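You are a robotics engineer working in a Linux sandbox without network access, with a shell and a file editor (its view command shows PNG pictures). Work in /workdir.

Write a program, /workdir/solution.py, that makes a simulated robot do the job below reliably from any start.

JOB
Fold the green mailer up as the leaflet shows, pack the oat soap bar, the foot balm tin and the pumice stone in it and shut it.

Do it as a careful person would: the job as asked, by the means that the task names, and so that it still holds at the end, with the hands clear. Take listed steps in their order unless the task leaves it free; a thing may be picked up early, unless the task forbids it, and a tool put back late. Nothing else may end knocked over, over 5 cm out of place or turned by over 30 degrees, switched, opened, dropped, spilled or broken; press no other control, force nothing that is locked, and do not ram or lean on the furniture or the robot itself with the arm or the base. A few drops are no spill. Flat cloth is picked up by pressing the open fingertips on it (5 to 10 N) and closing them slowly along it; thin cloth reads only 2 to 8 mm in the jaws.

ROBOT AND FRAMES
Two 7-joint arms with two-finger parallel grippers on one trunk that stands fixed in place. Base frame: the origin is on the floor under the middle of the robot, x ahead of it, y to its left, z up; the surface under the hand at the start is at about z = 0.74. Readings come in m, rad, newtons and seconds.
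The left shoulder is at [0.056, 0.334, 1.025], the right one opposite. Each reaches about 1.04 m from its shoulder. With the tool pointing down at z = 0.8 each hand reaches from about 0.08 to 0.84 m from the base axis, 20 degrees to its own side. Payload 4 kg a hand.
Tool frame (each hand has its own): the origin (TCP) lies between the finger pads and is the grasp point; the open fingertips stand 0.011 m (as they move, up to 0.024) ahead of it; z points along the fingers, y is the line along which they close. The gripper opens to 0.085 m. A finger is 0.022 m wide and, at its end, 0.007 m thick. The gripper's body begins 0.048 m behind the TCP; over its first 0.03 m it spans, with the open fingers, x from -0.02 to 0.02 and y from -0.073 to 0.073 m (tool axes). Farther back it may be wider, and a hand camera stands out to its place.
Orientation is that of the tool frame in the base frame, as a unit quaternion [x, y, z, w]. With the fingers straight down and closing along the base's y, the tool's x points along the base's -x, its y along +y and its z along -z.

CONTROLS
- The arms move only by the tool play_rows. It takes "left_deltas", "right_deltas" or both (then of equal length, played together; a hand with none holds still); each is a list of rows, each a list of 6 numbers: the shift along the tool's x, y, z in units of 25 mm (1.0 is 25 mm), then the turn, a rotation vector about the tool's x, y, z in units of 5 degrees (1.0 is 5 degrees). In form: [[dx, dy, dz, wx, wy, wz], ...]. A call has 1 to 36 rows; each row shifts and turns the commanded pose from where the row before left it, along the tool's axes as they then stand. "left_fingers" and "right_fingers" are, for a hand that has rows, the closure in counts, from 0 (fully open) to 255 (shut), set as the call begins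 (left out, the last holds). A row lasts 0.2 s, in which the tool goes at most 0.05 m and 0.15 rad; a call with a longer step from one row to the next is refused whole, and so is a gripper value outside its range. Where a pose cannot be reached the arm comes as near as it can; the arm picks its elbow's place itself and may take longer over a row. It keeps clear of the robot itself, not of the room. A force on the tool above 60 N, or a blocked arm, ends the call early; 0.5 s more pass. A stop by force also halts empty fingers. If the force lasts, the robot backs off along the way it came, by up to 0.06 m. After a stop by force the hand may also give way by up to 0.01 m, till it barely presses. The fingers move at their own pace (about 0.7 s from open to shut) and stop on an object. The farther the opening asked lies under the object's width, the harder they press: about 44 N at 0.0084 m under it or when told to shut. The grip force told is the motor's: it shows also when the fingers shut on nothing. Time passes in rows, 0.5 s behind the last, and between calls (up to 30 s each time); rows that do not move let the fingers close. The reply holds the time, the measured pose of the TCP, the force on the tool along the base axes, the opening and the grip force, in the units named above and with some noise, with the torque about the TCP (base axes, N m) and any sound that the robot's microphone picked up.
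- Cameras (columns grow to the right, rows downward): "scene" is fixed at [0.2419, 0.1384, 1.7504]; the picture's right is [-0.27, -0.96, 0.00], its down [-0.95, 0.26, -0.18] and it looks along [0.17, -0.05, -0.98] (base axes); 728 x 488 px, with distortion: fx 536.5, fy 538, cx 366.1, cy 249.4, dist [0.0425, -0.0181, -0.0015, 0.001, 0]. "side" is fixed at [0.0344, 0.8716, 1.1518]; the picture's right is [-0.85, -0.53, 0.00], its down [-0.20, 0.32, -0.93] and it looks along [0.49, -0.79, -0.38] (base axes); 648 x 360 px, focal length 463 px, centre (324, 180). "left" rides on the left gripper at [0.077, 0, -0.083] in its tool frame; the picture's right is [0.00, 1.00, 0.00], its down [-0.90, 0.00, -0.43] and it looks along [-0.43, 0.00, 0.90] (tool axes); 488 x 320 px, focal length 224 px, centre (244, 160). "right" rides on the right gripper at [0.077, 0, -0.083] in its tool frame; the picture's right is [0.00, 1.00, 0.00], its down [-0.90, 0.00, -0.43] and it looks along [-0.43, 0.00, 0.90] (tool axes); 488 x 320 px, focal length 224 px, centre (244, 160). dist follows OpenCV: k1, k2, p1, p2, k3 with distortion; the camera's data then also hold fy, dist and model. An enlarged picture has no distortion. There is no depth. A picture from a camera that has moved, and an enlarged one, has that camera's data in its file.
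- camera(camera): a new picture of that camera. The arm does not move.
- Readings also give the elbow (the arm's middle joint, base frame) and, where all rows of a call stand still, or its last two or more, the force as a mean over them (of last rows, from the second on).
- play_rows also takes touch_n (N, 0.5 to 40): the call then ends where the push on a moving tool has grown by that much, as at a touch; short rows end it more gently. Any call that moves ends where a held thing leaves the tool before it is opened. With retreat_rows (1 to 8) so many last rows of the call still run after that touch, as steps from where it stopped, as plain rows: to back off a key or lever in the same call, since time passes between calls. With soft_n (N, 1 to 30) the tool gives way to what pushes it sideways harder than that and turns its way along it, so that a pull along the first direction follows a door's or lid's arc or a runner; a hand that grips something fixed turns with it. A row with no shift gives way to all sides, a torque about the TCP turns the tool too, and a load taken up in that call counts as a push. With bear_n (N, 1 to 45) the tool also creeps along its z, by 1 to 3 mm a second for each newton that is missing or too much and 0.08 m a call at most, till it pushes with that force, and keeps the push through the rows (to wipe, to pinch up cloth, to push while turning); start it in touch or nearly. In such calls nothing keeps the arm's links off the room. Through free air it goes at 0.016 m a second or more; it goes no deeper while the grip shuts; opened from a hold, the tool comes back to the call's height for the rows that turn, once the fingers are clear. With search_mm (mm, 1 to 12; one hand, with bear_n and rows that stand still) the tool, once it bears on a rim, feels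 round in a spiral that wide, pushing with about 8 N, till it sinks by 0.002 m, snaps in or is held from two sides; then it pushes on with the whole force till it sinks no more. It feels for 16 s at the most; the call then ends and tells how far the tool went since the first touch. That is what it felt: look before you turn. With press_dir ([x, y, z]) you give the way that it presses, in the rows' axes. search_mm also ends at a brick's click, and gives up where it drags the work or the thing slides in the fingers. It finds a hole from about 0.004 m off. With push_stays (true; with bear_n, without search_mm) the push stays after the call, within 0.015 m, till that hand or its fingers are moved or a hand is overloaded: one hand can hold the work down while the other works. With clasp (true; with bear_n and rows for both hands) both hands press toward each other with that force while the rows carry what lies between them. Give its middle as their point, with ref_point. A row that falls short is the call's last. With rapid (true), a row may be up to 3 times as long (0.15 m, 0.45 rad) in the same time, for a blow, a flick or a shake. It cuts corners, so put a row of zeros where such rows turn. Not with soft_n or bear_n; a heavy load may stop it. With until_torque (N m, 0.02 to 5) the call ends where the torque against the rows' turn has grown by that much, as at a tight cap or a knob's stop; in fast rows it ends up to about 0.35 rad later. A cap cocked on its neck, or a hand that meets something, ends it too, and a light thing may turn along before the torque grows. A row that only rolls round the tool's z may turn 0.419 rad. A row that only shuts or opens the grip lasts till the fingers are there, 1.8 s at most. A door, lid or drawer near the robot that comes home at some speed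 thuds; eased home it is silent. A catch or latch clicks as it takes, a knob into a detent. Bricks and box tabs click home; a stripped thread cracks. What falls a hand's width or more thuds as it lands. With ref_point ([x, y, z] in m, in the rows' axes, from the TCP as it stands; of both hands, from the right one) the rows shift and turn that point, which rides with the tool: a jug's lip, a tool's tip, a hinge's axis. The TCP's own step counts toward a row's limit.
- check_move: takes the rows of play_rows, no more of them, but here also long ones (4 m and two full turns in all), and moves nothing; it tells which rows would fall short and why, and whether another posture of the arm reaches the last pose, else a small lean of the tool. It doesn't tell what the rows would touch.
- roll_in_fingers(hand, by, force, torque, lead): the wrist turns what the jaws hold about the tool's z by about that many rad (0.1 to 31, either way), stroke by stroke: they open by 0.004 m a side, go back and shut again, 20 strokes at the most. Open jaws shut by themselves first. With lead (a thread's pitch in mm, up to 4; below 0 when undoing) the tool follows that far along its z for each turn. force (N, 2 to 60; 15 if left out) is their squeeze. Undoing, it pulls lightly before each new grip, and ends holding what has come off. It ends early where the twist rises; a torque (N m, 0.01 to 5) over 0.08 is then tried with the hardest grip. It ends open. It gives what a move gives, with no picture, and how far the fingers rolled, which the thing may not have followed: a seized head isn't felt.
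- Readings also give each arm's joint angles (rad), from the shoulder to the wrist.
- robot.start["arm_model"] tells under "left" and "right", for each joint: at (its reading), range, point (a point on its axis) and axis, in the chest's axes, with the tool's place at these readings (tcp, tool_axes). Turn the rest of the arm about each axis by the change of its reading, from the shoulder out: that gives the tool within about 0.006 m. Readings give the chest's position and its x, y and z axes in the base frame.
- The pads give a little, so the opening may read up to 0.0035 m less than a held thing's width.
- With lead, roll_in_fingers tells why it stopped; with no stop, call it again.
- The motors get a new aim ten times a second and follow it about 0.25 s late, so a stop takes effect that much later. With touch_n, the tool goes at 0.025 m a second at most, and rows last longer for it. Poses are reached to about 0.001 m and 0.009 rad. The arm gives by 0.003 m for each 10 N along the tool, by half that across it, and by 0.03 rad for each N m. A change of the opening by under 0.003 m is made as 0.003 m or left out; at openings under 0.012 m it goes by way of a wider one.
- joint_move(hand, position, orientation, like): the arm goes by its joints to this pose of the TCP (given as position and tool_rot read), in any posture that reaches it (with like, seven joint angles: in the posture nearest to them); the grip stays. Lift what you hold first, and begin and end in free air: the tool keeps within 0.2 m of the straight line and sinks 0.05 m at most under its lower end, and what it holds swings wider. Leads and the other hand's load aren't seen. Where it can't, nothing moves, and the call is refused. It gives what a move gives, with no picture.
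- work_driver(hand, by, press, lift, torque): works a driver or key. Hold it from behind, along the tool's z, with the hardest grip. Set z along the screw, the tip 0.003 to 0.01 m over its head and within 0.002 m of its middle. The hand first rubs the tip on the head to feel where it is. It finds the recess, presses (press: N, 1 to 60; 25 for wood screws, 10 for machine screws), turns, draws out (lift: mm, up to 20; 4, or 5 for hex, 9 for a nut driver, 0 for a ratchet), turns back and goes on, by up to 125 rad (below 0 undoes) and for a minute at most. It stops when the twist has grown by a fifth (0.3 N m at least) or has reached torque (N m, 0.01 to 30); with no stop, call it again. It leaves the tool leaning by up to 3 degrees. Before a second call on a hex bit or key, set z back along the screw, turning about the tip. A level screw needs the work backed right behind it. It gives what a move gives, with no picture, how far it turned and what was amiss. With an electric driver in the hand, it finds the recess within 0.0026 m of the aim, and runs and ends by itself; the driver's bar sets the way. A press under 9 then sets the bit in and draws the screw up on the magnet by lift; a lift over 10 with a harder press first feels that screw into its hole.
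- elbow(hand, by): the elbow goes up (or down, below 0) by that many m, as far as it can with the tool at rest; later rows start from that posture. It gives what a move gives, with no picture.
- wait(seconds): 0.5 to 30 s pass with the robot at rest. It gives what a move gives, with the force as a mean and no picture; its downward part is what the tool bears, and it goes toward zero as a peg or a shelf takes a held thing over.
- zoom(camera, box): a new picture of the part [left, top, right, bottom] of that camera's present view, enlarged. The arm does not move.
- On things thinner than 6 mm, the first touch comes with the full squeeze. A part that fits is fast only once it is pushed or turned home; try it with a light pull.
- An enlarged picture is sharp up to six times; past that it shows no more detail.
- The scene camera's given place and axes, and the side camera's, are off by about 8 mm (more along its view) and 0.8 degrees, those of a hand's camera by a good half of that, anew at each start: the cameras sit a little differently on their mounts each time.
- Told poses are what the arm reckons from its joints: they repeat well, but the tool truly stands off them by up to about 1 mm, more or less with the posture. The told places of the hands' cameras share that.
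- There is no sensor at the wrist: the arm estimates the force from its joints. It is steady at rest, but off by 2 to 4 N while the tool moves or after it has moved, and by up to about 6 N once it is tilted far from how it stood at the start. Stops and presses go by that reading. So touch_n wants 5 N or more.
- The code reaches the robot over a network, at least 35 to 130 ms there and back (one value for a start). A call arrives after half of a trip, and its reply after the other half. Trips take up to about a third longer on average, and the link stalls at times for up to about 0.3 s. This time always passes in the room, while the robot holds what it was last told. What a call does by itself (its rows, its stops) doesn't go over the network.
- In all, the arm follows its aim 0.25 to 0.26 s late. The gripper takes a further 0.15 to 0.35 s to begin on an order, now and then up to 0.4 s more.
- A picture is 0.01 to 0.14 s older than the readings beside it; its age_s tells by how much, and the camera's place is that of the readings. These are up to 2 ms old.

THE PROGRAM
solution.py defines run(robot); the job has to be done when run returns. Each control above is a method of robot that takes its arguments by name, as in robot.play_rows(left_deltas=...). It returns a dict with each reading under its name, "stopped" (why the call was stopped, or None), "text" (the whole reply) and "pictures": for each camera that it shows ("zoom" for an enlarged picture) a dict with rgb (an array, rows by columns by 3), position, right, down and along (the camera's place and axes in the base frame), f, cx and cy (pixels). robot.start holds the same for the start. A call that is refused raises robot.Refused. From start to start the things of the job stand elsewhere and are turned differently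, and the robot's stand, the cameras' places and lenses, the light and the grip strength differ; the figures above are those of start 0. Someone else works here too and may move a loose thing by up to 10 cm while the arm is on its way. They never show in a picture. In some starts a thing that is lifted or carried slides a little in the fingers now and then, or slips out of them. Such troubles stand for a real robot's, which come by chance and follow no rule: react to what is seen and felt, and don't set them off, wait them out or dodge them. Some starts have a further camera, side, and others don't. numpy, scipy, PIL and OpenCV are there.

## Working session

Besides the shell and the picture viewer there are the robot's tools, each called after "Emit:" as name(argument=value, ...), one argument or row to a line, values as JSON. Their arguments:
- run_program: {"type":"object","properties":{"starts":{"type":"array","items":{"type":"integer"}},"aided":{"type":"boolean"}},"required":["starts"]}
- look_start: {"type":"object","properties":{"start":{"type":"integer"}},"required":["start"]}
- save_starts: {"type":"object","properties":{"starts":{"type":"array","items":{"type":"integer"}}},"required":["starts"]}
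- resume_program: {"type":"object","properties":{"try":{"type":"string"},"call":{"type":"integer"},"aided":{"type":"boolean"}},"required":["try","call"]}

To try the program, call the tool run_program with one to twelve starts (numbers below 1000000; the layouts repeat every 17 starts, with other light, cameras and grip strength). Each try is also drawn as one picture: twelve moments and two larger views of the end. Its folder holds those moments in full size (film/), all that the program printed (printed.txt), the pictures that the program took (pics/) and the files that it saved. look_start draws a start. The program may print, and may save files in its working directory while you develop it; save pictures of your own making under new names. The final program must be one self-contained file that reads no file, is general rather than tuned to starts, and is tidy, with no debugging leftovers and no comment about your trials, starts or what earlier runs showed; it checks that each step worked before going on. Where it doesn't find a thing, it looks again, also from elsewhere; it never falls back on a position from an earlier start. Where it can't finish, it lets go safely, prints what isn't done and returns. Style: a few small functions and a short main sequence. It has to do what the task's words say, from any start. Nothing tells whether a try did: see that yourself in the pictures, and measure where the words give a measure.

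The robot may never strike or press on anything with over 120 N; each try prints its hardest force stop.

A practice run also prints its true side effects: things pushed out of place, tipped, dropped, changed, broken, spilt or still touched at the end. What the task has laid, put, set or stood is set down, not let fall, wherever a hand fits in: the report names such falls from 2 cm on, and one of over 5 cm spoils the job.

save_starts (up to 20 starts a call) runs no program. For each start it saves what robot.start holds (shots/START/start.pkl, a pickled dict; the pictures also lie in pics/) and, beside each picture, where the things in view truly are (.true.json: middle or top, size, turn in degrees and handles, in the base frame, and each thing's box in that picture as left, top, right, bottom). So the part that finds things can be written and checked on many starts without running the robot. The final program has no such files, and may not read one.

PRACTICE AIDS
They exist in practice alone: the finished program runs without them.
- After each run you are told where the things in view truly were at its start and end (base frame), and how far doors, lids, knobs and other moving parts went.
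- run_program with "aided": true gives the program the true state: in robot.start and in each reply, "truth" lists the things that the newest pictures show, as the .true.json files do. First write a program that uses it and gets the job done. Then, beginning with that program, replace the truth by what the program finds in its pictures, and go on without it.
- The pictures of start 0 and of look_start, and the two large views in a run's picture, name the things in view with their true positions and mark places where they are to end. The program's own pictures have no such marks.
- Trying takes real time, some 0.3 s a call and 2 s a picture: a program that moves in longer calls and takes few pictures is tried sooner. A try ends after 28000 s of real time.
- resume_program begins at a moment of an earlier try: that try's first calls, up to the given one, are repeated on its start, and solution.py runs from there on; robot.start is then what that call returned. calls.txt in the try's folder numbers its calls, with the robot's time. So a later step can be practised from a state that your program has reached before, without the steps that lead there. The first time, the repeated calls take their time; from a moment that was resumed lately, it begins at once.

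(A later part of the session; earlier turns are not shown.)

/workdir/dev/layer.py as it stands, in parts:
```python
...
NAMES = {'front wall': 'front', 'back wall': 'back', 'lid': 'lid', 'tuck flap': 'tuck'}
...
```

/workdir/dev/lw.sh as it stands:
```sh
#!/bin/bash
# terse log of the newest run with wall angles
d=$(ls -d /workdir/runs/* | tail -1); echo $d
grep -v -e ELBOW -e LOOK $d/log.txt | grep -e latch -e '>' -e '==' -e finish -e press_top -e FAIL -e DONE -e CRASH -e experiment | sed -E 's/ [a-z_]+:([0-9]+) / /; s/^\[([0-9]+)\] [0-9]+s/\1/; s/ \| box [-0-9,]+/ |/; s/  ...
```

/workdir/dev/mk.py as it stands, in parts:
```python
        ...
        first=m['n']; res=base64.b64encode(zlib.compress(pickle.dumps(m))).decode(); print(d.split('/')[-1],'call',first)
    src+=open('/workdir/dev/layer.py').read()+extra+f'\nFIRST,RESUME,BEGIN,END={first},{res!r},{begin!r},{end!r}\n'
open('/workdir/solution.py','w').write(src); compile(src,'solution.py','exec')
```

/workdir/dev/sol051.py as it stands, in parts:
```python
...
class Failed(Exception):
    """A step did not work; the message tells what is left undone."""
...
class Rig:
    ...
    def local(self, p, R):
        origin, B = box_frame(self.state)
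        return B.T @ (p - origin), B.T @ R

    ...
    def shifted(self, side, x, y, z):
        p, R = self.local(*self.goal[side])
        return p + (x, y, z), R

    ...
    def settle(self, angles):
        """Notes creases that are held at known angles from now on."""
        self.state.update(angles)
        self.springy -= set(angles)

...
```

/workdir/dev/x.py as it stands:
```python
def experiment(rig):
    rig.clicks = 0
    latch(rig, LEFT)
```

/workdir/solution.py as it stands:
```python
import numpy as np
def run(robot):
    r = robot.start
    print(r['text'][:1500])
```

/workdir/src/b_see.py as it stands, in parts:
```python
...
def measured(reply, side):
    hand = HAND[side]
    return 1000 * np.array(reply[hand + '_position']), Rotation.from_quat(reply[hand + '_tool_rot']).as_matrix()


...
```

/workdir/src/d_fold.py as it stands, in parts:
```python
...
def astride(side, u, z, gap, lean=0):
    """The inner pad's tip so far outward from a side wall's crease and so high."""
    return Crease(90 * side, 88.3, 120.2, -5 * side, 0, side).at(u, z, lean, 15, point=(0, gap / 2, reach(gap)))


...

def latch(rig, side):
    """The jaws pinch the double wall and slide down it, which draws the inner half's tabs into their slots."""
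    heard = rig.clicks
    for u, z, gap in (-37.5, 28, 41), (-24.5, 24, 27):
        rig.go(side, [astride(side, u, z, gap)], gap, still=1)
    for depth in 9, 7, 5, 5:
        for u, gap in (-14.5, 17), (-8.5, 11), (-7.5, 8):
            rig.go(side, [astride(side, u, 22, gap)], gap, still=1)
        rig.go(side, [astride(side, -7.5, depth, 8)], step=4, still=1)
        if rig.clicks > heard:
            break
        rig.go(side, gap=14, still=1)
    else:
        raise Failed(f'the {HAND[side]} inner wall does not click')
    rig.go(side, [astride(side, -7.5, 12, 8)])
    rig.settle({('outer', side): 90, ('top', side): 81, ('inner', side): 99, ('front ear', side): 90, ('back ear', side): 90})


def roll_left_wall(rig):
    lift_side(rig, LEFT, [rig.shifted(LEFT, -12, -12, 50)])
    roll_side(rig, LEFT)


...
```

Emit:
resume_program(
  try="049_start115",
  call=132,
  aided=true,
)

```text
start 115: the program ran to its end; ended at 273 s after 53 calls; force stops 0; side effects: none; picture: runs/058_start115/film.png
truly, at the start (base frame, m): green mailer middle [0.481, 0.254, 0.741], turned -138.0 degrees; oat soap bar middle [0.447, -0.108, 0.755], turned -75.0 degrees; green mailer inside top [0.483, 0.251, 0.743], turned -138.0 degrees; foot balm tin middle [0.522, -0.088, 0.754], turned -75.0 degrees; pumice stone middle [0.598, -0.068, 0.755], turned -75.0 degrees; gift tray middle [0.522, -0.088, 0.746], turned -75.0 degrees; green mailer right lid wing middle [0.518, 0.065, 0.741], turned to 0.0 degrees (shut 90.0, open 0.0); green mailer back wall middle [0.536, 0.192, 0.741], turned to -0.0 degrees (shut 90.0, open 0.0); green mailer front wall middle [0.425, 0.315, 0.741], turned to 0.0 degrees (shut 90.0, open 0.0); green mailer right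 back ear middle [0.454, 0.121, 0.741], turned to 0.0 degrees (shut 90.0, open 0.0); green mailer right outer wall middle [0.393, 0.175, 0.741], turned to -0.0 degrees (shut 90.0, open 0.0); green mailer left outer wall middle [0.568, 0.332, 0.741], turned to -0.0 degrees (shut 90.0, open 0.0); green mailer left back ear middle [0.616, 0.266, 0.741], turned to 0.0 degrees (shut 90.0, open 0.0); green mailer right front ear middle [0.345, 0.242, 0.741], turned to -0.0 degrees (shut 90.0, open 0.0); green mailer left front ear middle [0.507, 0.387, 0.741], turned to -0.0 degrees (shut 90.0, open 0.0); green mailer right wall top middle [0.369, 0.154, 0.741], turned to 0.0 degrees (shut 90.0, open 0.0)
truly, at the end (base frame, m): green mailer middle [0.467, 0.208, 0.741], turned -90.0 degrees; oat soap bar middle [0.447, -0.108, 0.755], turned -75.0 degrees; green mailer inside top [0.471, 0.208, 0.743], turned -90.0 degrees; foot balm tin middle [0.522, -0.088, 0.754], turned -75.0 degrees; pumice stone middle [0.598, -0.068, 0.755], turned -75.0 degrees; green mailer right lid wing middle [0.521, 0.11, 0.853], turned to 0.0 degrees (shut 90.0, open 0.0); green mailer left lid wing middle [0.522, 0.306, 0.853], turned to 0.0 degrees (shut 90.0, open 0.0); green mailer left wall top middle [0.467, 0.293, 0.799], turned to 91.7 degrees (shut 90.0, open 0.0); green mailer right wall top middle [0.467, 0.123, 0.799], turned to 92.8 degrees (shut 90.0, open 0.0); green mailer left inner wall middle [0.467, 0.289, 0.771], turned to 87.6 degrees (shut 90.0, open 0.0); green mailer left outer wall middle [0.467, 0.296, 0.771], turned to 89.5 degrees (shut 90.0, open 0.0); green mailer right inner wall middle [0.467, 0.127, 0.771], turned to 86.5 degrees (shut 90.0, open 0.0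); green mailer right outer wall middle [0.467, 0.119, 0.771], turned to 89.5 degrees (shut 90.0, open 0.0); green mailer left front ear middle [0.437, 0.293, 0.769], turned to 89.5 degrees (shut 90.0, open 0.0); green mailer right front ear middle [0.436, 0.123, 0.769], turned to 89.5 degrees (shut 90.0, open 0.0); green mailer right back ear middle [0.498, 0.123, 0.769], turned to 89.5 degrees (shut 90.0, open 0.0)
truly, parts that move: green mailer right lid wing turns from 90 (shut) to 0 (open) degrees: 0 at the start, 0 to 0 on the way, 0 at the end; green mailer back wall turns from 90 (shut) to 0 (open) degrees: -0 at the start, -0 to 87.3 on the way, 87.2 at the end; green mailer front wall turns from 90 (shut) to 0 (open) degrees: 0 at the start, 0 to 92.6 on the way, 89 at the end; green mailer right back ear turns from 90 (shut) to 0 (open) degrees: 0 at the start, 0 to 160.2 on the way, 89.5 at the end; green mailer right outer wall turns from 90 (shut) to 0 (open) degrees: -0 at the start, -0 to 90.5 on the way, 89.5 at the end; green mailer left outer wall turns from 90 (shut) to 0 (open) degrees: -0 at the start, -0 to 90.4 on the way, 89.5 at the end; green mailer left back ear turns from 90 (shut) to 0 (open) degrees: 0 at the start, 0 to 160.9 on the way, 90 at the end; green mailer right front ear turns from 90 (shut) to 0 (open) degrees: -0 at the start, -0 to 157.7 on the way, 89.5 at the end
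DONE
```

```bash
cd /workdir && dev/lw.sh | head -24; python3 dev/mk.py exp 042_start105 151 dev/x.py roll_right_wall finish_box
```

```text
/workdir/runs/058_start115
== experiment
133 |l [-71,-6,28] F[1,1,-2] g42/1 | front=91 Li=36 Lo=90 Lt=99
134 |l [-78,-5,25] F[2,0,-2] g28/1 | front=91 Li=53 Lo=90 Lt=98
135 |l [-82,-5,24] F[2,-1,-1] g22/10 | front=91 Li=70 Lo=89 Lt=92
136 |l [-83,-6,24] F[5,0,0] g19/16 | front=91 Li=81 Lo=89 Lt=85
137 |l [-84,-5,23] F[5,-1,1] g19/15 | front=91 Li=82 Lo=89 Lt=84
138 |l [-84,-5,22] F[3,-5,25] g19/17 | front=91 Li=84 Lo=89 Lt=83
139 |l [-84,-4,22] F[0,-1,-4] g14/0 | front=91 Li=100 Lo=90 Lt=80
140 |l [-83,-5,23] F[0,-1,-2] g17/0 | front=91 Li=99 Lo=90 Lt=80
141 |l [-86,-6,23] F[0,0,-2] g11/0 | front=91 Li=99 Lo=90 Lt=80
142 |l [-86,-5,23] F[-1,-1,-2] g10/3 | front=91 Li=100 Lo=90 Lt=81
    > heard: click, click
143 |l [-86,-5,10] F[-3,0,0] g10/2 | front=91 Li=98 Lo=90 Lt=82
    > stopped in row 5 (left hand): the held thing left the tool; the commanded pose is now the measured one
144 |l [-86,-4,9] F[-4,-1,4] g9/4 | front=91 Li=98 Lo=90 Lt=82
145 |l [-85,-5,12] F[-4,0,-4] g10/3 | front=91 Li=98 Lo=90 Lt=82
== roll_right_wall
162 |r [71,-6,29] F[-2,0,0] g42/1 | front=88 Li=98 Lo=90 Lt=82 Ri=37 Ro=90 Rt=99
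163 |r [77,-5,25] F[-3,-1,0] g27/1 | front=88 Li=98 Lo=90 Lt=82 Ri=56 Ro=90 Rt=99
164 |r [80,-6,25] F[-5,0,-1] g21/8 | front=88 Li=98 Lo=90 Lt=82 Ri=74 Ro=89 Rt=90
165 |r [82,-6,25] F[-6,1,0] g16/12 | front=88 Li=98 Lo=90 Lt=82 Ri=92 Ro=89 Rt=78
166 |r [84,-6,24] F[-3,1,0] g9/4 | Li=98 Lo=90 Lt=82 Ri=106 Ro=90 Rt=74
167 |r [84,-5,15] F[0,1,0] g10/4 | front=88 Li=98 Lo=90 Lt=82 Ri=99 Ro=90 Rt=81
042_start105 call 151
```

Emit:
resume_program(
  try="042_start105",
  call=151,
  aided=true,
)

```text
start 105: the program ran to its end; ended at 241 s after 22 calls; force stops 0; side effects: gift mailer right front ear is still touched; gift mailer right back ear is still touched; picture: runs/059_start105/film.png
truly, at the start (base frame, m): green mailer middle [0.559, 0.158, 0.741], turned -29.0 degrees; oat soap bar middle [0.543, -0.148, 0.755], turned -120.0 degrees; green mailer inside top [0.561, 0.161, 0.743], turned -29.0 degrees; foot balm tin middle [0.61, -0.187, 0.754], turned -120.0 degrees; pumice stone middle [0.678, -0.226, 0.755], turned -120.0 degrees; green mailer left outer wall middle [0.456, 0.215, 0.741], turned to -0.0 degrees (shut 90.0, open 0.0); green mailer front wall middle [0.519, 0.085, 0.741], turned to 0.0 degrees (shut 90.0, open 0.0); green mailer left front ear middle [0.425, 0.139, 0.741], turned to -0.0 degrees (shut 90.0, open 0.0); green mailer left wall top middle [0.428, 0.23, 0.741], turned to -0.0 degrees (shut 90.0, open 0.0); green mailer back wall middle [0.6, 0.231, 0.741], turned to -0.0 degrees (shut 90.0, open 0.0); green mailer left back ear middle [0.504, 0.282, 0.741], turned to 0.0 degrees (shut 90.0, open 0.0); green mailer left inner wall middle [0.4, 0.246, 0.741], turned to 0.0 degrees (shut 90.0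, open 0.0); green mailer right outer wall middle [0.662, 0.101, 0.741], turned to -0.0 degrees (shut 90.0, open 0.0); green mailer left lid wing middle [0.553, 0.35, 0.741], turned to 0.0 degrees (shut 90.0, open 0.0); gift tray middle [0.61, -0.187, 0.746], turned -120.0 degrees; green mailer lid middle [0.639, 0.302, 0.741], turned to -0.0 degrees (shut 90.0, open 0.0)
truly, at the end (base frame, m): green mailer middle [0.519, 0.219, 0.742], turned -88.0 degrees; oat soap bar middle [0.543, -0.148, 0.755], turned -120.0 degrees; green mailer inside top [0.523, 0.219, 0.743], turned -88.0 degrees; foot balm tin middle [0.61, -0.187, 0.754], turned -120.0 degrees; pumice stone middle [0.678, -0.226, 0.755], turned -120.0 degrees; green mailer left inner wall middle [0.516, 0.301, 0.773], turned to 101.4 degrees (shut 90.0, open 0.0); green mailer left outer wall middle [0.516, 0.308, 0.771], turned to 89.6 degrees (shut 90.0, open 0.0); green mailer left front ear middle [0.483, 0.303, 0.771], turned to 89.4 degrees (shut 90.0, open 0.0); green mailer left wall top middle [0.516, 0.304, 0.8], turned to 77.8 degrees (shut 90.0, open 0.0); green mailer right front ear middle [0.489, 0.133, 0.771], turned to 89.6 degrees (shut 90.0, open 0.0); green mailer right back ear middle [0.556, 0.135, 0.772], turned to 89.7 degrees (shut 90.0, open 0.0); green mailer left back ear middle [0.55, 0.306, 0.772], turned to 89.5 degrees (shut 90.0, open 0.0); green mailer right outer wall middle [0.523, 0.102, 0.742], turned to 0.8 degrees (shut 90.0, open 0.0); green mailer right wall top middle [0.525, 0.07, 0.742], turned to 0.5 degrees (shut 90.0, open 0.0); green mailer front wall middle [0.462, 0.217, 0.77], turned to 84.5 degrees (shut 90.0, open 0.0); green mailer right lid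 wing middle [0.582, 0.123, 0.852], turned to 0.0 degrees (shut 90.0, open 0.0)
truly, parts that move: green mailer left outer wall turns from 90 (shut) to 0 (open) degrees: -0 at the start, -0 to 90.3 on the way, 89.6 at the end; green mailer front wall turns from 90 (shut) to 0 (open) degrees: 0 at the start, 0 to 85.6 on the way, 84.5 at the end; green mailer left front ear turns from 90 (shut) to 0 (open) degrees: -0 at the start, -0 to 165.2 on the way, 89.4 at the end; green mailer left wall top turns from 90 (shut) to 0 (open) degrees: -0 at the start, -0 to 83.4 on the way, 77.8 at the end; green mailer back wall turns from 90 (shut) to 0 (open) degrees: -0 at the start, -0 to 83 on the way, 82.8 at the end; green mailer left back ear turns from 90 (shut) to 0 (open) degrees: 0 at the start, 0 to 168.7 on the way, 89.5 at the end; green mailer left inner wall turns from 90 (shut) to 0 (open) degrees: 0 at the start, 0 to 109.5 on the way, 101.4 at the end; green mailer right outer wall turns from 90 (shut) to 0 (open) degrees: -0 at the start, -0 to 6.5 on the way, 0.8 at the end
FAILED in experiment at call 173: the left inner wall does not click
```

```bash
cd /workdir && dev/lw.sh | head -40
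```

```text
/workdir/runs/059_start105
== experiment
152 |l [-72,-4,30] F[4,1,2] g42/1 | front=85 Li=53 Lo=90 Lt=82
153 |l [-79,-5,26] F[3,-1,1] g26/1 | front=85 Li=72 Lo=89 Lt=83
154 |l [-83,-5,24] F[3,-1,3] g18/3 | front=85 Li=85 Lo=89 Lt=82
155 |l [-85,-4,24] F[5,0,3] g15/9 | front=85 Li=98 Lo=89 Lt=74
156 |l [-86,-4,24] F[1,0,2] g10/4 | front=85 Li=110 Lo=90 Lt=71
157 |l [-86,-4,14] F[1,1,8] g10/4 | front=85 Li=102 Lo=90 Lt=78
158 |l [-86,-4,14] F[1,1,1] g14/0 | front=85 Li=101 Lo=90 Lt=78
159 |l [-83,-5,24] F[1,1,0] g17/0 | front=85 Li=101 Lo=90 Lt=78
160 |l [-86,-4,24] F[0,0,2] g11/0 | front=85 Li=101 Lo=90 Lt=78
161 |l [-86,-4,24] F[0,0,1] g10/4 | front=85 Li=102 Lo=90 Lt=78
162 |l [-86,-4,13] F[2,-1,8] g10/4 | front=85 Li=102 Lo=90 Lt=79
163 |l [-86,-4,12] F[2,-2,2] g14/0 | front=85 Li=101 Lo=90 Lt=78
164 |l [-84,-4,24] F[2,1,1] g17/0 | front=85 Li=101 Lo=90 Lt=78
165 |l [-87,-4,24] F[2,1,0] g11/1 | front=85 Li=101 Lo=90 Lt=78
166 |l [-86,-4,24] F[0,1,0] g10/4 | front=85 Li=102 Lo=90 Lt=78
167 |l [-86,-4,11] F[1,1,8] g10/4 | front=85 Li=102 Lo=90 Lt=78
168 |l [-86,-4,10] F[1,0,2] g14/0 | front=85 Li=102 Lo=90 Lt=78
169 |l [-83,-5,24] F[1,0,0] g17/0 | front=85 Li=102 Lo=90 Lt=78
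170 |l [-86,-5,24] F[1,0,2] g11/0 | front=85 Li=102 Lo=90 Lt=78
171 |l [-86,-5,24] F[1,0,2] g10/4 | front=85 Li=102 Lo=90 Lt=78
172 |l [-86,-3,11] F[1,0,8] g9/5 | front=84 Li=102 Lo=90 Lt=78
173 |l [-86,-4,11] F[1,0,1] g14/0 | front=84 Li=101 Lo=90 Lt=78
FAILED in experiment at call 173: the left inner wall does not click
```

```bash
cd /workdir && grep -A14 '== stand_walls' runs/042_start105/log.txt | grep -v ELBOW | sed -E 's/ (lid|tuck)=-?[0-9]+//g' | cut -c1-190; cat > dev/x.py <<'E'
def experiment(rig):
    rig.clicks = 0
    for _ in range(4):
        rig.go(RIGHT, [rig.shifted(RIGHT, 0, 0, -2)], still=1)
    rig.go(RIGHT, [rig.shifted(RIGHT, 0, 0, 3)], still=1)
    latch(rig, LEFT)
E
python3 dev/mk.py exp 042_start105 151 dev/x.py roll_right_wall finish_box
```

```text
== stand_walls
[123] 173s stand_walls:814 |l [-93,13,82] F[1,-2,1] g85/0 |r [120,-69,111] F[2,0,0] g0/18 | box 519,219,-88 back=43 front=52 Lbe=87 Lfe=87 Rfe=82
   LOOK[127] err 1.4,-0.2,0.4 q0.99 0.2s Lbe=86/87 Lfe=86/87 Rbe=77/79 Rfe=80/82 back=43/43 front=51/52/9/1
[128] 178s stand_walls:817 |l [-92,-4,60] F[0,0,5] g86/1 | box 519,219,-88 back=59 front=52 Lbe=88 Lfe=88 Rfe=82
[129] 179s stand_walls:819 |l [-91,1,58] F[1,0,6] g63/1 | box 519,219,-88 back=59 front=70 Lbe=89 Lfe=89 Rfe=82
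[130] 180s stand_walls:819 |l [-89,8,55] F[0,0,8] g44/0 | box 519,219,-88 back=62 front=80 Lbe=91 Lfe=92 Rfe=82
[131] 182s stand_walls:819 |l [-88,7,49] F[2,-2,8] g25/0 | box 519,219,-88 back=74 front=86 Lbe=92 Lfe=93 Rfe=82
[132] 183s stand_walls:819 |l [-87,8,45] F[1,-1,9] g14/0 | box 519,219,-88 back=83 front=85 Lbe=93 Lfe=94 Rfe=82
   LOOK[134] err 1.8,0.2,0.5 q0.99 0.4s Lbe=91/93 Lfe=90/94 Rbe=77/79 Rfe=80/82 back=81/83 front=85/85/9/1
[135] 185s stand_walls:823 |r [87,-17,56] F[3,-1,2] g28/0 | box 519,219,-88 front=85 Lbe=93 Lfe=94 Rbe=79 Rfe=82
[136] 186s stand_walls:824 |r [87,12,15] F[1,-1,2] g28/0 | box 519,219,-88 Lbe=93 Lfe=94 Rbe=79 Rfe=82
[137] 188s stand_walls:825 |r [85,12,15] F[1,0,1] g3/17 | box 519,219,-88 front=85 Lbe=93 Lfe=94 Rbe=90 Rfe=90
== roll_left_wall
042_start105 call 151
```

Emit:
resume_program(
  try="042_start105",
  call=151,
  aided=true,
)

```text
start 105: the program ran to its end; ended at 287 s after 62 calls; force stops 0; side effects: none; picture: runs/060_start105/film.png
truly, at the start (base frame, m): green mailer middle [0.559, 0.158, 0.741], turned -29.0 degrees; oat soap bar middle [0.543, -0.148, 0.755], turned -120.0 degrees; green mailer inside top [0.561, 0.161, 0.743], turned -29.0 degrees; foot balm tin middle [0.61, -0.187, 0.754], turned -120.0 degrees; pumice stone middle [0.678, -0.226, 0.755], turned -120.0 degrees; green mailer left outer wall middle [0.456, 0.215, 0.741], turned to -0.0 degrees (shut 90.0, open 0.0); green mailer front wall middle [0.519, 0.085, 0.741], turned to 0.0 degrees (shut 90.0, open 0.0); green mailer left front ear middle [0.425, 0.139, 0.741], turned to -0.0 degrees (shut 90.0, open 0.0); green mailer left wall top middle [0.428, 0.23, 0.741], turned to -0.0 degrees (shut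 90.0, open 0.0); green mailer back wall middle [0.6, 0.231, 0.741], turned to -0.0 degrees (shut 90.0, open 0.0); green mailer left back ear middle [0.504, 0.282, 0.741], turned to 0.0 degrees (shut 90.0, open 0.0); green mailer left inner wall middle [0.4, 0.246, 0.741], turned to 0.0 degrees (shut 90.0, open 0.0); green mailer right outer wall middle [0.662, 0.101, 0.741], turned to -0.0 degrees (shut 90.0, open 0.0); green mailer left lid wing middle [0.553, 0.35, 0.741], turned to 0.0 degrees (shut 90.0, open 0.0); gift tray middle [0.61, -0.187, 0.746], turned -120.0 degrees; green mailer lid middle [0.639, 0.302, 0.741], turned to -0.0 degrees (shut 90.0, open 0.0)
truly, at the end (base frame, m): green mailer middle [0.519, 0.215, 0.741], turned -90.0 degrees; oat soap bar middle [0.543, -0.148, 0.755], turned -120.0 degrees; green mailer inside top [0.523, 0.215, 0.743], turned -90.0 degrees; foot balm tin middle [0.61, -0.187, 0.754], turned -120.0 degrees; pumice stone middle [0.678, -0.226, 0.755], turned -120.0 degrees; green mailer left lid wing middle [0.565, 0.313, 0.852], turned to 0.0 degrees (shut 90.0, open 0.0); green mailer right lid wing middle [0.565, 0.117, 0.852], turned to 0.0 degrees (shut 90.0, open 0.0); green mailer left wall top middle [0.519, 0.3, 0.8], turned to 88.8 degrees (shut 90.0, open 0.0); green mailer right wall top middle [0.518, 0.13, 0.8], turned to 89.2 degrees (shut 90.0, open 0.0); green mailer left inner wall middle [0.519, 0.296, 0.771], turned to 90.5 degrees (shut 90.0, open 0.0); green mailer left outer wall middle [0.519, 0.304, 0.771], turned to 89.5 degrees (shut 90.0, open 0.0); green mailer right inner wall middle [0.518, 0.134, 0.771], turned to 90.1 degrees (shut 90.0, open 0.0); green mailer right outer wall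 middle [0.518, 0.127, 0.771], turned to 89.5 degrees (shut 90.0, open 0.0); green mailer right front ear middle [0.488, 0.13, 0.769], turned to 89.5 degrees (shut 90.0, open 0.0); green mailer lid middle [0.565, 0.215, 0.851], turned to 9.3 degrees (shut 90.0, open 0.0); green mailer tuck flap middle [0.553, 0.215, 0.928], turned to 1.3 degrees (shut 90.0, open 0.0)
truly, parts that move: green mailer left outer wall turns from 90 (shut) to 0 (open) degrees: -0 at the start, -0 to 90.4 on the way, 89.5 at the end; green mailer front wall turns from 90 (shut) to 0 (open) degrees: 0 at the start, 0 to 87.2 on the way, 87.2 at the end; green mailer left front ear turns from 90 (shut) to 0 (open) degrees: -0 at the start, -0 to 90 on the way, 89.5 at the end; green mailer left wall top turns from 90 (shut) to 0 (open) degrees: -0 at the start, -0 to 89.7 on the way, 88.8 at the end; green mailer back wall turns from 90 (shut) to 0 (open) degrees: -0 at the start, -0 to 87 on the way, 87 at the end; green mailer left back ear turns from 90 (shut) to 0 (open) degrees: 0 at the start, 0 to 90 on the way, 90 at the end; green mailer left inner wall turns from 90 (shut) to 0 (open) degrees: 0 at the start, 0 to 104.8 on the way, 90.5 at the end; green mailer right outer wall turns from 90 (shut) to 0 (open) degrees: -0 at the start, -0 to 90.5 on the way, 89.5 at the end
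DONE
```

```bash
cd /workdir && dev/lw.sh | head -40
```

```text
/workdir/runs/060_start105
== experiment
152 |r [85,12,15] F[1,-1,3] g3/17 | front=85 Li=42 Lo=90 Lt=82
153 |r [85,12,15] F[2,-2,5] g3/17 | front=85 Li=42 Lo=90 Lt=82
154 |r [85,12,15] F[1,-2,8] g3/17 | front=85 Li=42 Lo=90 Lt=82
155 |r [85,12,15] F[2,-3,9] g3/18 | front=85 Li=42 Lo=90 Lt=83
156 |r [85,12,15] F[1,-2,7] g3/18 | front=85 Li=42 Lo=90 Lt=83
157 |l [-72,-4,30] F[3,2,2] g42/2 | front=85 Li=49 Lo=90 Lt=87
158 |l [-79,-5,26] F[1,0,2] g26/3 | front=85 Li=66 Lo=89 Lt=88
159 |l [-83,-5,26] F[2,0,5] g19/4 | front=85 Li=79 Lo=89 Lt=86
160 |l [-84,-4,26] F[3,1,6] g17/14 | front=85 Li=89 Lo=89 Lt=80
161 |l [-84,-4,26] F[3,0,6] g17/14 | front=85 Li=89 Lo=89 Lt=80
162 |l [-83,-4,24] F[1,-5,26] g17/15 | front=85 Li=91 Lo=89 Lt=78
163 |l [-84,-4,24] F[1,0,2] g14/0 | front=85 Li=105 Lo=90 Lt=74
164 |l [-84,-5,24] F[2,1,2] g17/0 | front=85 Li=105 Lo=90 Lt=74
165 |l [-86,-5,24] F[3,0,2] g11/0 | front=85 Li=105 Lo=90 Lt=74
166 |l [-86,-5,25] F[2,1,1] g10/5 | front=85 Li=105 Lo=90 Lt=76
167 |l [-87,-4,13] F[0,0,8] g10/5 | front=85 Li=100 Lo=90 Lt=81
    > heard: click, click
168 |l [-86,-5,14] F[1,0,0] g10/4 | front=86 Li=100 Lo=90 Lt=81
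== roll_right_wall
185 |r [70,-6,30] F[-3,0,0] g42/1 | front=87 Li=100 Lo=90 Lt=81 Ri=34 Ro=90 Rt=99
186 |r [76,-6,25] F[-2,0,0] g28/1 | front=87 Li=100 Lo=90 Lt=81 Ri=53 Ro=90 Rt=99
187 |r [80,-5,24] F[-3,0,0] g21/8 | Li=100 Lo=90 Lt=81 Ri=72 Ro=89 Rt=91
188 |r [83,-5,24] F[-3,-2,1] g17/11 | Li=100 Lo=90 Lt=81 Ri=90 Ro=89 Rt=79
189 |r [83,-5,24] F[-3,-2,2] g13/12 | Li=100 Lo=90 Lt=81 Ri=103 Ro=90 Rt=72
190 |r [83,-5,23] F[1,-6,18] g13/12 | Li=100 Lo=90 Lt=81 Ri=104 Ro=90 Rt=71
191 |r [83,-5,23] F[-2,-2,0] g14/0 | Li=100 Lo=90 Lt=81 Ri=102 Ro=90 Rt=77
192 |r [82,-5,24] F[-1,-2,0] g17/0 | Li=100 Lo=90 Lt=81 Ri=102 Ro=90 Rt=77
193 |r [84,-5,24] F[-2,0,-1] g11/0 | Li=100 Lo=90 Lt=81 Ri=101 Ro=90 Rt=78
194 |r [84,-5,23] F[-1,1,0] g10/2 | Li=100 Lo=90 Lt=81 Ri=101 Ro=90 Rt=79
195 |r [84,-4,12] F[1,-1,4] g10/2 | Li=100 Lo=90 Lt=81 Ri=99 Ro=90 Rt=81
    > heard: click, click
196 |r [84,-5,13] F[0,0,0] g10/2 | Li=100 Lo=90 Lt=81 Ri=99 Ro=90 Rt=81
== finish_box
197 |l [-88,-5,18] F[3,-1,1] g10/4 |r [84,-5,18] F[-1,-1,-1] g10/2 | Li=100 Lo=90 Lt=81 Ri=99 Ro=90 Rt=81
198 |l [-87,-6,18] F[3,0,3] g10/4 |r [84,-5,18] F[-3,0,-1] g10/2 | Li=100 Lo=90 Lt=81 Ri=99 Ro=90 Rt=81
199 |l [-88,-5,18] F[2,-1,2] g22/0 |r [84,-5,18] F[-2,0,-1] g22/0 | Li=99 Lo=90 Lt=80 Ri=98 Ro=90 Rt=81
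200 |l [-88,-25,94] F[1,0,1] g22/0 |r [84,-26,93] F[0,0,1] g22/0 | Li=99 Lo=90 Lt=80 Ri=98 Ro=90 Rt=81
203 |r [83,0,67] F[-1,0,0] g0/16 | Li=99 Lo=90 Lt=80 Ri=98 Ro=90 Rt=81
```

```bash
cd /workdir && python3 - <<'E'
s=open('src/d_fold.py').read()
a=s.index('def latch('); b=s.index('def roll_left_wall(')
s=s[:a]+'''def latch(rig, side):
    """The jaws pinch the double wall, then slide down it ever harder until the inner half's tabs click home."""
    heard = rig.clicks
    for u, z, gap in (-37.5, 23, 41), (-24.5, 15, 27), (-14.5, 13, 17), (-8.5, 13, 11), (-7.5, 13, 8):
        rig.go(side, [astride(side, u, z, gap)], gap, still=1)
    for gap in 8, 6, 4, 2, 0, None:
        if rig.clicks > heard:
            break
        if gap is None:
            raise Failed(f'the {HAND[side]} inner wall does not click')
        rig.go(side, gap=15, still=2)
        rig.go(side, [astride(side, -11, 24, 15)])
        rig.go(side, [astride(side, -8, 24, 9)], gap, still=2)
        rig.go(side, [astride(side, -8, 8, 9)], step=4, still=1)
        rig.go(side, [(rig.local(*measured(rig.reply, side))[0], astride(side, -8, 8, 9)[1])])
    rig.settle({('outer', side): 90, ('top', side): 81, ('inner', side): 99, ('front ear', side): 90, ('back ear', side): 90})


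'''+s[b:]
open('src/d_fold.py','w').write(s)
E
cat > dev/x.py <<'E'
def experiment(rig):
    rig.clicks = 0
    latch(rig, LEFT)
E
python3 dev/mk.py exp 042_start105 151 dev/x.py roll_right_wall finish_box
```

```text
042_start105 call 151
```

Emit:
resume_program(
  try="042_start105",
  call=151,
  aided=true,
)

```text
start 105: the program ran to its end; ended at 289 s after 62 calls; force stops 0; side effects: none; picture: runs/061_start105/film.png
truly, at the start (base frame, m): green mailer middle [0.559, 0.158, 0.741], turned -29.0 degrees; oat soap bar middle [0.543, -0.148, 0.755], turned -120.0 degrees; green mailer inside top [0.561, 0.161, 0.743], turned -29.0 degrees; foot balm tin middle [0.61, -0.187, 0.754], turned -120.0 degrees; pumice stone middle [0.678, -0.226, 0.755], turned -120.0 degrees; green mailer left outer wall middle [0.456, 0.215, 0.741], turned to -0.0 degrees (shut 90.0, open 0.0); green mailer front wall middle [0.519, 0.085, 0.741], turned to 0.0 degrees (shut 90.0, open 0.0); green mailer left front ear middle [0.425, 0.139, 0.741], turned to -0.0 degrees (shut 90.0, open 0.0); green mailer left wall top middle [0.428, 0.23, 0.741], turned to -0.0 degrees (shut 90.0, open 0.0); green mailer back wall middle [0.6, 0.231, 0.741], turned to -0.0 degrees (shut 90.0, open 0.0); green mailer left back ear middle [0.504, 0.282, 0.741], turned to 0.0 degrees (shut 90.0, open 0.0); green mailer left inner wall middle [0.4, 0.246, 0.741], turned to 0.0 degrees (shut 90.0, open 0.0); green mailer right outer wall middle [0.662, 0.101, 0.741], turned to -0.0 degrees (shut 90.0, open 0.0); green mailer left lid wing middle [0.553, 0.35, 0.741], turned to 0.0 degrees (shut 90.0, open 0.0); gift tray middle [0.61, -0.187, 0.746], turned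 -120.0 degrees; green mailer lid middle [0.639, 0.302, 0.741], turned to -0.0 degrees (shut 90.0, open 0.0)
truly, at the end (base frame, m): green mailer middle [0.52, 0.211, 0.741], turned -90.0 degrees; oat soap bar middle [0.543, -0.148, 0.755], turned -120.0 degrees; green mailer inside top [0.524, 0.211, 0.743], turned -90.0 degrees; foot balm tin middle [0.61, -0.187, 0.754], turned -120.0 degrees; pumice stone middle [0.678, -0.226, 0.755], turned -120.0 degrees; green mailer left lid wing middle [0.566, 0.309, 0.852], turned to 0.0 degrees (shut 90.0, open 0.0); green mailer right lid wing middle [0.567, 0.113, 0.852], turned to 0.0 degrees (shut 90.0, open 0.0); green mailer left wall top middle [0.52, 0.296, 0.8], turned to 84.9 degrees (shut 90.0, open 0.0); green mailer right wall top middle [0.52, 0.126, 0.799], turned to 91.5 degrees (shut 90.0, open 0.0); green mailer left inner wall middle [0.52, 0.292, 0.772], turned to 94.3 degrees (shut 90.0, open 0.0); green mailer left outer wall middle [0.52, 0.299, 0.771], turned to 89.5 degrees (shut 90.0, open 0.0); green mailer right inner wall middle [0.52, 0.129, 0.771], turned to 87.8 degrees (shut 90.0, open 0.0); green mailer right outer wall middle [0.52, 0.122, 0.771], turned to 89.5 degrees (shut 90.0, open 0.0); green mailer lid middle [0.567, 0.211, 0.851], turned to 9.2 degrees (shut 90.0, open 0.0); green mailer left front ear middle [0.489, 0.296, 0.769], turned to 89.5 degrees (shut 90.0, open 0.0); green mailer tuck flap middle [0.555, 0.211, 0.928], turned to 1.3 degrees (shut 90.0, open 0.0)
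truly, parts that move: green mailer left outer wall turns from 90 (shut) to 0 (open) degrees: -0 at the start, -0 to 90.4 on the way, 89.5 at the end; green mailer front wall turns from 90 (shut) to 0 (open) degrees: 0 at the start, 0 to 87.2 on the way, 87.2 at the end; green mailer left front ear turns from 90 (shut) to 0 (open) degrees: -0 at the start, -0 to 90 on the way, 89.5 at the end; green mailer left wall top turns from 90 (shut) to 0 (open) degrees: -0 at the start, -0 to 86.2 on the way, 84.9 at the end; green mailer back wall turns from 90 (shut) to 0 (open) degrees: -0 at the start, -0 to 86.9 on the way, 86.9 at the end; green mailer left back ear turns from 90 (shut) to 0 (open) degrees: 0 at the start, 0 to 90 on the way, 90 at the end; green mailer left inner wall turns from 90 (shut) to 0 (open) degrees: 0 at the start, 0 to 108.7 on the way, 94.3 at the end; green mailer right outer wall turns from 90 (shut) to 0 (open) degrees: -0 at the start, -0 to 90.5 on the way, 89.5 at the end
DONE
```

```bash
cd /workdir && dev/lw.sh | head -50
```

```text
/workdir/runs/061_start105
== experiment
152 |l [-72,-4,25] F[3,2,2] g41/1 | front=85 Li=58 Lo=90 Lt=83
153 |l [-78,-5,17] F[3,1,1] g28/0 | front=85 Li=75 Lo=89 Lt=83
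154 |l [-83,-5,15] F[5,1,2] g19/3 | front=85 Li=90 Lo=89 Lt=79
155 |l [-87,-4,15] F[4,1,2] g10/2 | front=85 Li=109 Lo=90 Lt=71
156 |l [-86,-4,15] F[3,1,2] g9/13 | front=85 Li=109 Lo=90 Lt=71
157 |l [-86,-4,15] F[2,0,2] g14/0 | front=85 Li=107 Lo=90 Lt=72
158 |l [-86,-4,26] F[1,0,2] g14/0 | front=85 Li=107 Lo=90 Lt=72
159 |l [-86,-4,26] F[1,0,2] g10/4 | front=85 Li=108 Lo=90 Lt=72
160 |l [-86,-4,13] F[0,-1,7] g10/4 | front=85 Li=104 Lo=90 Lt=77
161 |l [-87,-4,14] F[2,-1,-1] g10/4 | front=85 Li=104 Lo=90 Lt=77
162 |l [-87,-4,15] F[1,-1,2] g15/0 | front=85 Li=103 Lo=90 Lt=76
163 |l [-86,-4,26] F[2,1,1] g15/0 | front=85 Li=103 Lo=90 Lt=76
164 |l [-86,-5,26] F[2,1,1] g10/14 | front=85 Li=104 Lo=90 Lt=76
165 |l [-86,-3,16] F[0,-1,12] g10/8 | front=85 Li=101 Lo=90 Lt=79
166 |l [-87,-3,17] F[0,-1,0] g10/7 | front=85 Li=101 Lo=90 Lt=79
167 |l [-87,-2,17] F[0,0,0] g15/0 | front=84 Li=101 Lo=90 Lt=78
168 |l [-86,-4,26] F[3,0,0] g15/0 | front=84 Li=101 Lo=90 Lt=78
169 |l [-86,-5,26] F[3,0,1] g10/15 | front=84 Li=103 Lo=90 Lt=78
170 |l [-86,-3,19] F[0,-2,19] g10/12 | front=84 Li=100 Lo=90 Lt=80
171 |l [-87,-2,19] F[2,0,-1] g10/12 | front=85 Li=100 Lo=90 Lt=80
    > heard: click, click
== roll_right_wall
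188 |r [71,-6,24] F[-2,-1,1] g41/2 | front=87 Li=100 Lo=90 Lt=80 Ri=42 Ro=90 Rt=99
189 |r [77,-5,17] F[-3,-2,0] g28/1 | front=87 Li=100 Lo=90 Lt=80 Ri=60 Ro=90 Rt=99
190 |r [80,-5,16] F[-2,-2,2] g21/8 | front=87 Li=100 Lo=90 Lt=80 Ri=80 Ro=89 Rt=86
191 |r [83,-5,16] F[-4,0,1] g15/8 | Li=100 Lo=90 Lt=80 Ri=100 Ro=89 Rt=73
192 |r [84,-5,15] F[0,2,0] g9/8 | Li=100 Lo=90 Lt=80 Ri=108 Ro=90 Rt=72
193 |r [85,-5,15] F[-1,2,-2] g15/0 | Li=100 Lo=90 Lt=80 Ri=101 Ro=90 Rt=78
194 |r [85,-4,26] F[1,0,0] g15/0 | Li=100 Lo=90 Lt=80 Ri=101 Ro=90 Rt=78
195 |r [84,-5,26] F[1,-1,0] g10/3 | Li=100 Lo=90 Lt=80 Ri=101 Ro=90 Rt=79
196 |r [84,-4,13] F[0,1,5] g10/3 | Li=100 Lo=90 Lt=80 Ri=99 Ro=90 Rt=82
    > heard: click, click
197 |r [84,-4,14] F[0,1,0] g10/3 | Li=100 Lo=90 Lt=80 Ri=99 Ro=90 Rt=82
== finish_box
198 |l [-87,-3,24] F[0,0,1] g10/12 |r [85,-4,18] F[1,1,0] g10/3 | Li=100 Lo=90 Lt=80 Ri=99 Ro=90 Rt=82
199 |l [-87,-3,24] F[1,-1,1] g10/12 |r [84,-4,18] F[0,-2,-2] g10/3 | Li=100 Lo=90 Lt=80 Ri=99 Ro=90 Rt=82
200 |l [-87,-4,24] F[1,-1,1] g22/0 |r [84,-4,18] F[-1,-2,-2] g22/0 | Li=100 Lo=90 Lt=79 Ri=98 Ro=90 Rt=82
201 |l [-87,-24,98] F[1,-1,1] g22/0 |r [84,-24,93] F[1,0,1] g22/0 | Li=100 Lo=90 Lt=79 Ri=98 Ro=90 Rt=82
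204 |r [84,0,67] F[0,1,1] g0/17 | Li=100 Lo=90 Lt=79 Ri=98 Ro=90 Rt=82
205 |r [82,1,63] F[0,-1,12] g0/13 | Li=100 Lo=90 Lt=79 Ri=98 Ro=90 Rt=82
206 |r [82,1,63] F[1,-2,15] g0/12 | Li=100 Lo=90 Lt=79 Ri=98 Ro=90 Rt=82
207 |r [82,1,62] F[2,-3,19] g0/12 | Li=100 Lo=90 Lt=79 Ri=94 Ro=90 Rt=86
208 |r [82,1,61] F[3,-4,23] g0/12 | Li=100 Lo=90 Lt=79 Ri=88 Ro=90 Rt=93
209 |r [84,0,101] F[0,-4,-1] g0/17 | Li=100 Lo=90 Lt=79 Ri=88 Ro=90 Rt=92
210 |l [-85,1,67] F[2,1,2] g0/18 | Li=100 Lo=90 Lt=79 Ri=88 Ro=90 Rt=92
211 |l [-84,1,63] F[0,-3,20] g0/12 | Li=97 Lo=90 Lt=82 Ri=88 Ro=90 Rt=92
212 |l [-84,1,63] F[-1,-4,24] g0/12 | Li=94 Lo=90 Lt=86 Ri=88 Ro=90 Rt=92
213 |l [-85,1,101] F[1,1,2] g0/18 | Li=94 Lo=90 Lt=85 Ri=88 Ro=90 Rt=92
```

```bash
cd /workdir && python3 - <<'E'
s=open('src/d_fold.py').read()
a=s.index('def latch('); b=s.index('def roll_left_wall(')
s=s[:a]+'''def latch(rig, side):
    """The jaws pinch the double wall, then slide down it ever harder until the inner half's tabs click home."""
    heard = rig.clicks
    for u, z, gap in (-37.5, 23, 41), (-24.5, 15, 27), (-14.5, 13, 17), (-8.5, 13, 11), (-7.5, 13, 8):
        rig.go(side, [astride(side, u, z, gap)], gap, still=1)
    for gap in 6, 4, 2, 0, 0:
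        if rig.clicks > heard:
            break
        rig.go(side, gap=15, still=2)
        rig.go(side, [astride(side, -8, 24, 9)])
        rig.go(side, gap=gap, still=3)
        rig.go(side, [astride(side, -8, 8, 9)], step=4, still=1)
        rig.go(side, [rig.shifted(side, 0, 0, measured(rig.reply, side)[0][2] - rig.goal[side][0][2] - 1)], still=1)
    if rig.gap(side) > 11.5:
        raise Failed(f'the {HAND[side]} inner wall does not close')
    rig.settle({('outer', side): 90, ('top', side): 81, ('inner', side): 99, ('front ear', side): 90, ('back ear', side): 90})


'''+s[b:]
open('src/d_fold.py','w').write(s)
m=open('dev/mk.py').read()
m=m.replace("    src+=open('/workdir/dev/layer.py')","""    if a[0]=='raw':
        first=int(a[1]); extra='\\n'+open(a[2]).read()+f'\\nSTEPS=(experiment,)+STEPS[[s.__name__ for s in STEPS].index({a[3]!r}):]\\n'; begin='experiment'; end=a[4]
    src+=open('/workdir/dev/layer.py')""")
open('dev/mk.py','w').write(m)
E
cat > dev/x.py <<'E'
def experiment(rig):
    t = rig.robot.T['green mailer']
    rig.state.update(x=1000*t['centre'][0], y=1000*t['centre'][1], yaw=t['yaw'])
    rig.state.update({NAMES[n]: v['now'] for n, v in rig.robot.T.items() if n in NAMES})
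    rig.state.update({'front': 88, 'back': 90, 'lid': 8, 'tuck': 1, **{(e, s): 88 for e in ('front ear', 'back ear') for s in HAND}})
    rig.state['white', LEFT] = np.array([1.02, 1, .93], np.float32); rig.state['white', RIGHT] = np.array([1.05, 1, .92], np.float32)
    rig.state[LEFT, 0] = rig.state[RIGHT, 0] = 0.01
    rig.springy = {'front', 'back', 'lid'}
    latch(rig, LEFT)
E
python3 dev/mk.py raw 133 dev/x.py roll_right_wall finish_box
```

```text
(no output)
```

Emit:
resume_program(
  try="051_start121",
  call=133,
  aided=true,
)

```text
start 121: the program ran to its end; ended at 270 s after 58 calls; force stops 0; side effects: gift mailer right inner is still touched; gift mailer left side is still touched; gift mailer left inner is still touched; gift mailer front is still touched; picture: runs/062_start121/film.png
truly, at the start (base frame, m): green mailer middle [0.327, 0.173, 0.741], turned -98.0 degrees; oat soap bar middle [0.364, -0.155, 0.755], turned -71.0 degrees; green mailer inside top [0.331, 0.172, 0.743], turned -98.0 degrees; foot balm tin middle [0.437, -0.129, 0.754], turned -71.0 degrees; pumice stone middle [0.511, -0.103, 0.755], turned -71.0 degrees; gift tray middle [0.437, -0.129, 0.746], turned -71.0 degrees; green mailer left lid wing middle [0.504, 0.247, 0.741], turned to 0.0 degrees (shut 90.0, open 0.0); green mailer left back ear middle [0.423, 0.269, 0.741], turned to 0.0 degrees (shut 90.0, open 0.0); green mailer lid middle [0.49, 0.15, 0.741], turned to -0.0 degrees (shut 90.0, open 0.0); green mailer back wall middle [0.41, 0.161, 0.741], turned to -0.0 degrees (shut 90.0, open 0.0); green mailer tuck flap middle [0.567, 0.14, 0.741], turned to -0.0 degrees (shut 90.0, open 0.0); green mailer left outer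 wall middle [0.343, 0.289, 0.741], turned to -0.0 degrees (shut 90.0, open 0.0); green mailer right lid wing middle [0.477, 0.053, 0.741], turned to 0.0 degrees (shut 90.0, open 0.0); green mailer left wall top middle [0.348, 0.321, 0.741], turned to 0.0 degrees (shut 90.0, open 0.0); green mailer left inner wall middle [0.352, 0.353, 0.741], turned to 0.0 degrees (shut 90.0, open 0.0); green mailer right back ear middle [0.393, 0.054, 0.741], turned to 0.0 degrees (shut 90.0, open 0.0)
truly, at the end (base frame, m): green mailer middle [0.414, 0.217, 0.809], turned -90.0 degrees; oat soap bar middle [0.364, -0.155, 0.755], turned -71.0 degrees; green mailer inside top [0.418, 0.217, 0.808], turned -90.0 degrees; foot balm tin middle [0.437, -0.129, 0.754], turned -71.0 degrees; pumice stone middle [0.511, -0.103, 0.755], turned -71.0 degrees; green mailer right front ear middle [0.402, 0.132, 0.85], turned to 89.4 degrees (shut 90.0, open 0.0); green mailer left front ear middle [0.4, 0.302, 0.849], turned to 89.3 degrees (shut 90.0, open 0.0); green mailer right outer wall middle [0.429, 0.128, 0.834], turned to 89.5 degrees (shut 90.0, open 0.0); green mailer right wall top middle [0.444, 0.132, 0.859], turned to 82.4 degrees (shut 90.0, open 0.0); green mailer right inner wall middle [0.43, 0.135, 0.835], turned to 96.8 degrees (shut 90.0, open 0.0); green mailer left wall top middle [0.444, 0.304, 0.86], turned to 57.8 degrees (shut 90.0, open 0.0); green mailer left inner wall middle [0.431, 0.291, 0.838], turned to 102.9 degrees (shut 90.0, open 0.0); green mailer left outer wall middle [0.428, 0.306, 0.833], turned to 88.5 degrees (shut 90.0, open 0.0); green mailer right back ear middle [0.456, 0.132, 0.818], turned to 89.4 degrees (shut 90.0, open 0.0); green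 mailer front wall middle [0.38, 0.217, 0.862], turned to 86.8 degrees (shut 90.0, open 0.0); green mailer right lid wing middle [0.525, 0.12, 0.872], turned to 0.0 degrees (shut 90.0, open 0.0)
truly, parts that move: green mailer left lid wing turns from 90 (shut) to 0 (open) degrees: 0 at the start, 0 to 2.9 on the way, 2.9 at the end; green mailer left back ear turns from 90 (shut) to 0 (open) degrees: 0 at the start, 0 to 89.8 on the way, 89.3 at the end; green mailer lid turns from 90 (shut) to 0 (open) degrees: -0 at the start, -4.6 to -0 on the way, -4.6 at the end; green mailer back wall turns from 90 (shut) to 0 (open) degrees: -0 at the start, -0 to 91.5 on the way, 89.1 at the end; green mailer tuck flap turns from 90 (shut) to 0 (open) degrees: -0 at the start, -0 to -0 on the way, -0 at the end; green mailer left outer wall turns from 90 (shut) to 0 (open) degrees: -0 at the start, -0 to 90.3 on the way, 88.5 at the end; green mailer right lid wing turns from 90 (shut) to 0 (open) degrees: 0 at the start, 0 to 0 on the way, 0 at the end; green mailer left wall top turns from 90 (shut) to 0 (open) degrees: 0 at the start, 0 to 71.8 on the way, 57.8 at the end
FAILED in finish_box at call 191: the mailer is not seen as it should be
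```

```bash
cd /workdir && dev/lw.sh | head -50
```

```text
/workdir/runs/062_start121
== experiment
134 |l [-72,-5,22] F[0,0,1] g42/1 | back=91 front=86 Li=76 Lo=89 Lt=68
135 |l [-78,-5,14] F[0,1,1] g28/0 | front=86 Li=88 Lo=88 Lt=72
136 |l [-83,-6,12] F[1,0,0] g17/1 | front=86 Li=100 Lo=89 Lt=72
137 |l [-86,-6,13] F[2,0,0] g11/1 | front=86 Li=109 Lo=90 Lt=70
138 |l [-86,-6,12] F[0,-1,1] g10/4 | front=86 Li=111 Lo=90 Lt=69
139 |l [-86,-6,12] F[1,-1,1] g15/0 | front=86 Li=109 Lo=90 Lt=67
140 |l [-85,-6,23] F[1,1,-2] g15/0 | front=86 Li=108 Lo=90 Lt=66
141 |l [-86,-6,23] F[0,-1,-1] g9/27 | front=86 Li=112 Lo=90 Lt=68
142 |l [-86,-6,22] F[-2,-9,36] g9/27 | front=86 Li=111 Lo=90 Lt=69
143 |l [-86,-6,22] F[0,-1,4] g9/26 | front=86 Li=110 Lo=90 Lt=70
144 |l [-85,-6,22] F[1,0,0] g15/0 | front=86 Li=106 Lo=90 Lt=68
145 |l [-86,-6,23] F[-1,-1,-1] g15/1 | front=86 Li=107 Lo=90 Lt=68
146 |l [-86,-6,23] F[-1,-1,0] g9/29 | front=86 Li=112 Lo=90 Lt=68
147 |l [-86,-6,22] F[-3,-9,37] g9/29 | front=86 Li=111 Lo=90 Lt=70
148 |l [-86,-6,22] F[-1,-4,4] g9/29 | front=86 Li=110 Lo=90 Lt=70
149 |l [-86,-6,22] F[0,-2,0] g15/1 | front=86 Li=107 Lo=90 Lt=67
150 |l [-86,-6,23] F[1,0,-1] g15/1 | front=86 Li=108 Lo=90 Lt=67
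151 |l [-86,-6,23] F[1,-2,-1] g10/31 | front=86 Li=112 Lo=90 Lt=68
152 |l [-86,-6,22] F[-1,-9,36] g9/31 | front=86 Li=111 Lo=90 Lt=69
153 |l [-86,-6,22] F[1,-2,4] g9/31 | front=86 Li=110 Lo=90 Lt=70
154 |l [-86,-6,22] F[2,0,-1] g15/0 | front=86 Li=108 Lo=90 Lt=67
155 |l [-86,-5,23] F[2,0,0] g15/1 | front=86 Li=108 Lo=90 Lt=67
156 |l [-86,-5,23] F[1,-2,0] g9/42 | front=86 Li=112 Lo=90 Lt=69
157 |l [-86,-5,22] F[-2,-10,37] g9/42 | front=86 Li=111 Lo=90 Lt=69
158 |l [-86,-5,22] F[0,-2,6] g9/42 | front=86 Li=111 Lo=90 Lt=69
159 |l [-86,-5,20] F[1,0,0] g15/1 | front=86 Li=108 Lo=90 Lt=67
160 |l [-86,-5,23] F[1,0,0] g15/1 | front=86 Li=109 Lo=90 Lt=66
161 |l [-86,-5,23] F[0,-2,0] g9/42 | front=86 Li=112 Lo=90 Lt=68
162 |l [-85,-5,21] F[0,-6,34] g9/41 | front=86 Li=111 Lo=90 Lt=69
163 |l [-85,-5,21] F[0,-2,6] g9/42 | front=86 Li=111 Lo=90 Lt=69
== roll_right_wall
180 |r [71,-5,23] F[-3,-1,4] g42/1 | front=85 Li=112 Lo=90 Lt=68 Ri=50 Ro=90 Rt=96
181 |r [76,-5,17] F[-4,0,6] g28/2 | front=85 Li=112 Lo=90 Lt=68 Ri=65 Ro=89 Rt=96
182 |r [79,-6,17] F[-6,1,9] g20/9 | front=85 Li=112 Lo=90 Lt=68 Ri=84 Ro=89 Rt=83
183 |r [84,-5,15] F[0,1,4] g14/0 | front=85 Li=112 Lo=90 Lt=68 Ri=99 Ro=90 Rt=80
    > heard: click, click
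    > stopped in row 2 (right hand): the held thing left the tool; the commanded pose is now the measured one
184 |r [84,-6,14] F[-2,2,5] g11/1 | front=85 Li=112 Lo=90 Lt=68 Ri=99 Ro=90 Rt=81
185 |r [84,-5,13] F[-2,2,3] g10/5 | front=85 Li=112 Lo=90 Lt=68 Ri=98 Ro=90 Rt=82
== finish_box
186 |l [-87,-11,25] F[1,0,0] g9/42 |r [83,-5,18] F[-2,1,1] g10/5 | front=86 Li=112 Lo=90 Lt=68 Ri=98 Ro=90 Rt=82
187 |l [-87,-11,25] F[2,0,0] g9/42 |r [84,-6,17] F[-4,1,1] g10/5 | front=86 Li=112 Lo=90 Lt=68 Ri=98 Ro=90 Rt=82
188 |l [-87,-11,26] F[1,0,0] g22/1 |r [84,-5,18] F[-2,1,1] g22/1 | front=87 Li=103 Lo=89 Lt=60 Ri=97 Ro=90 Rt=82
189 |l [-87,-31,100] F[1,0,0] g22/0 |r [84,-25,93] F[-1,1,2] g22/1 | TILT31 front=87 Li=103 Lo=88 Lt=58 Ri=97 Ro=90 Rt=82
FAILED in finish_box at call 191: the mailer is not seen as it should be
```

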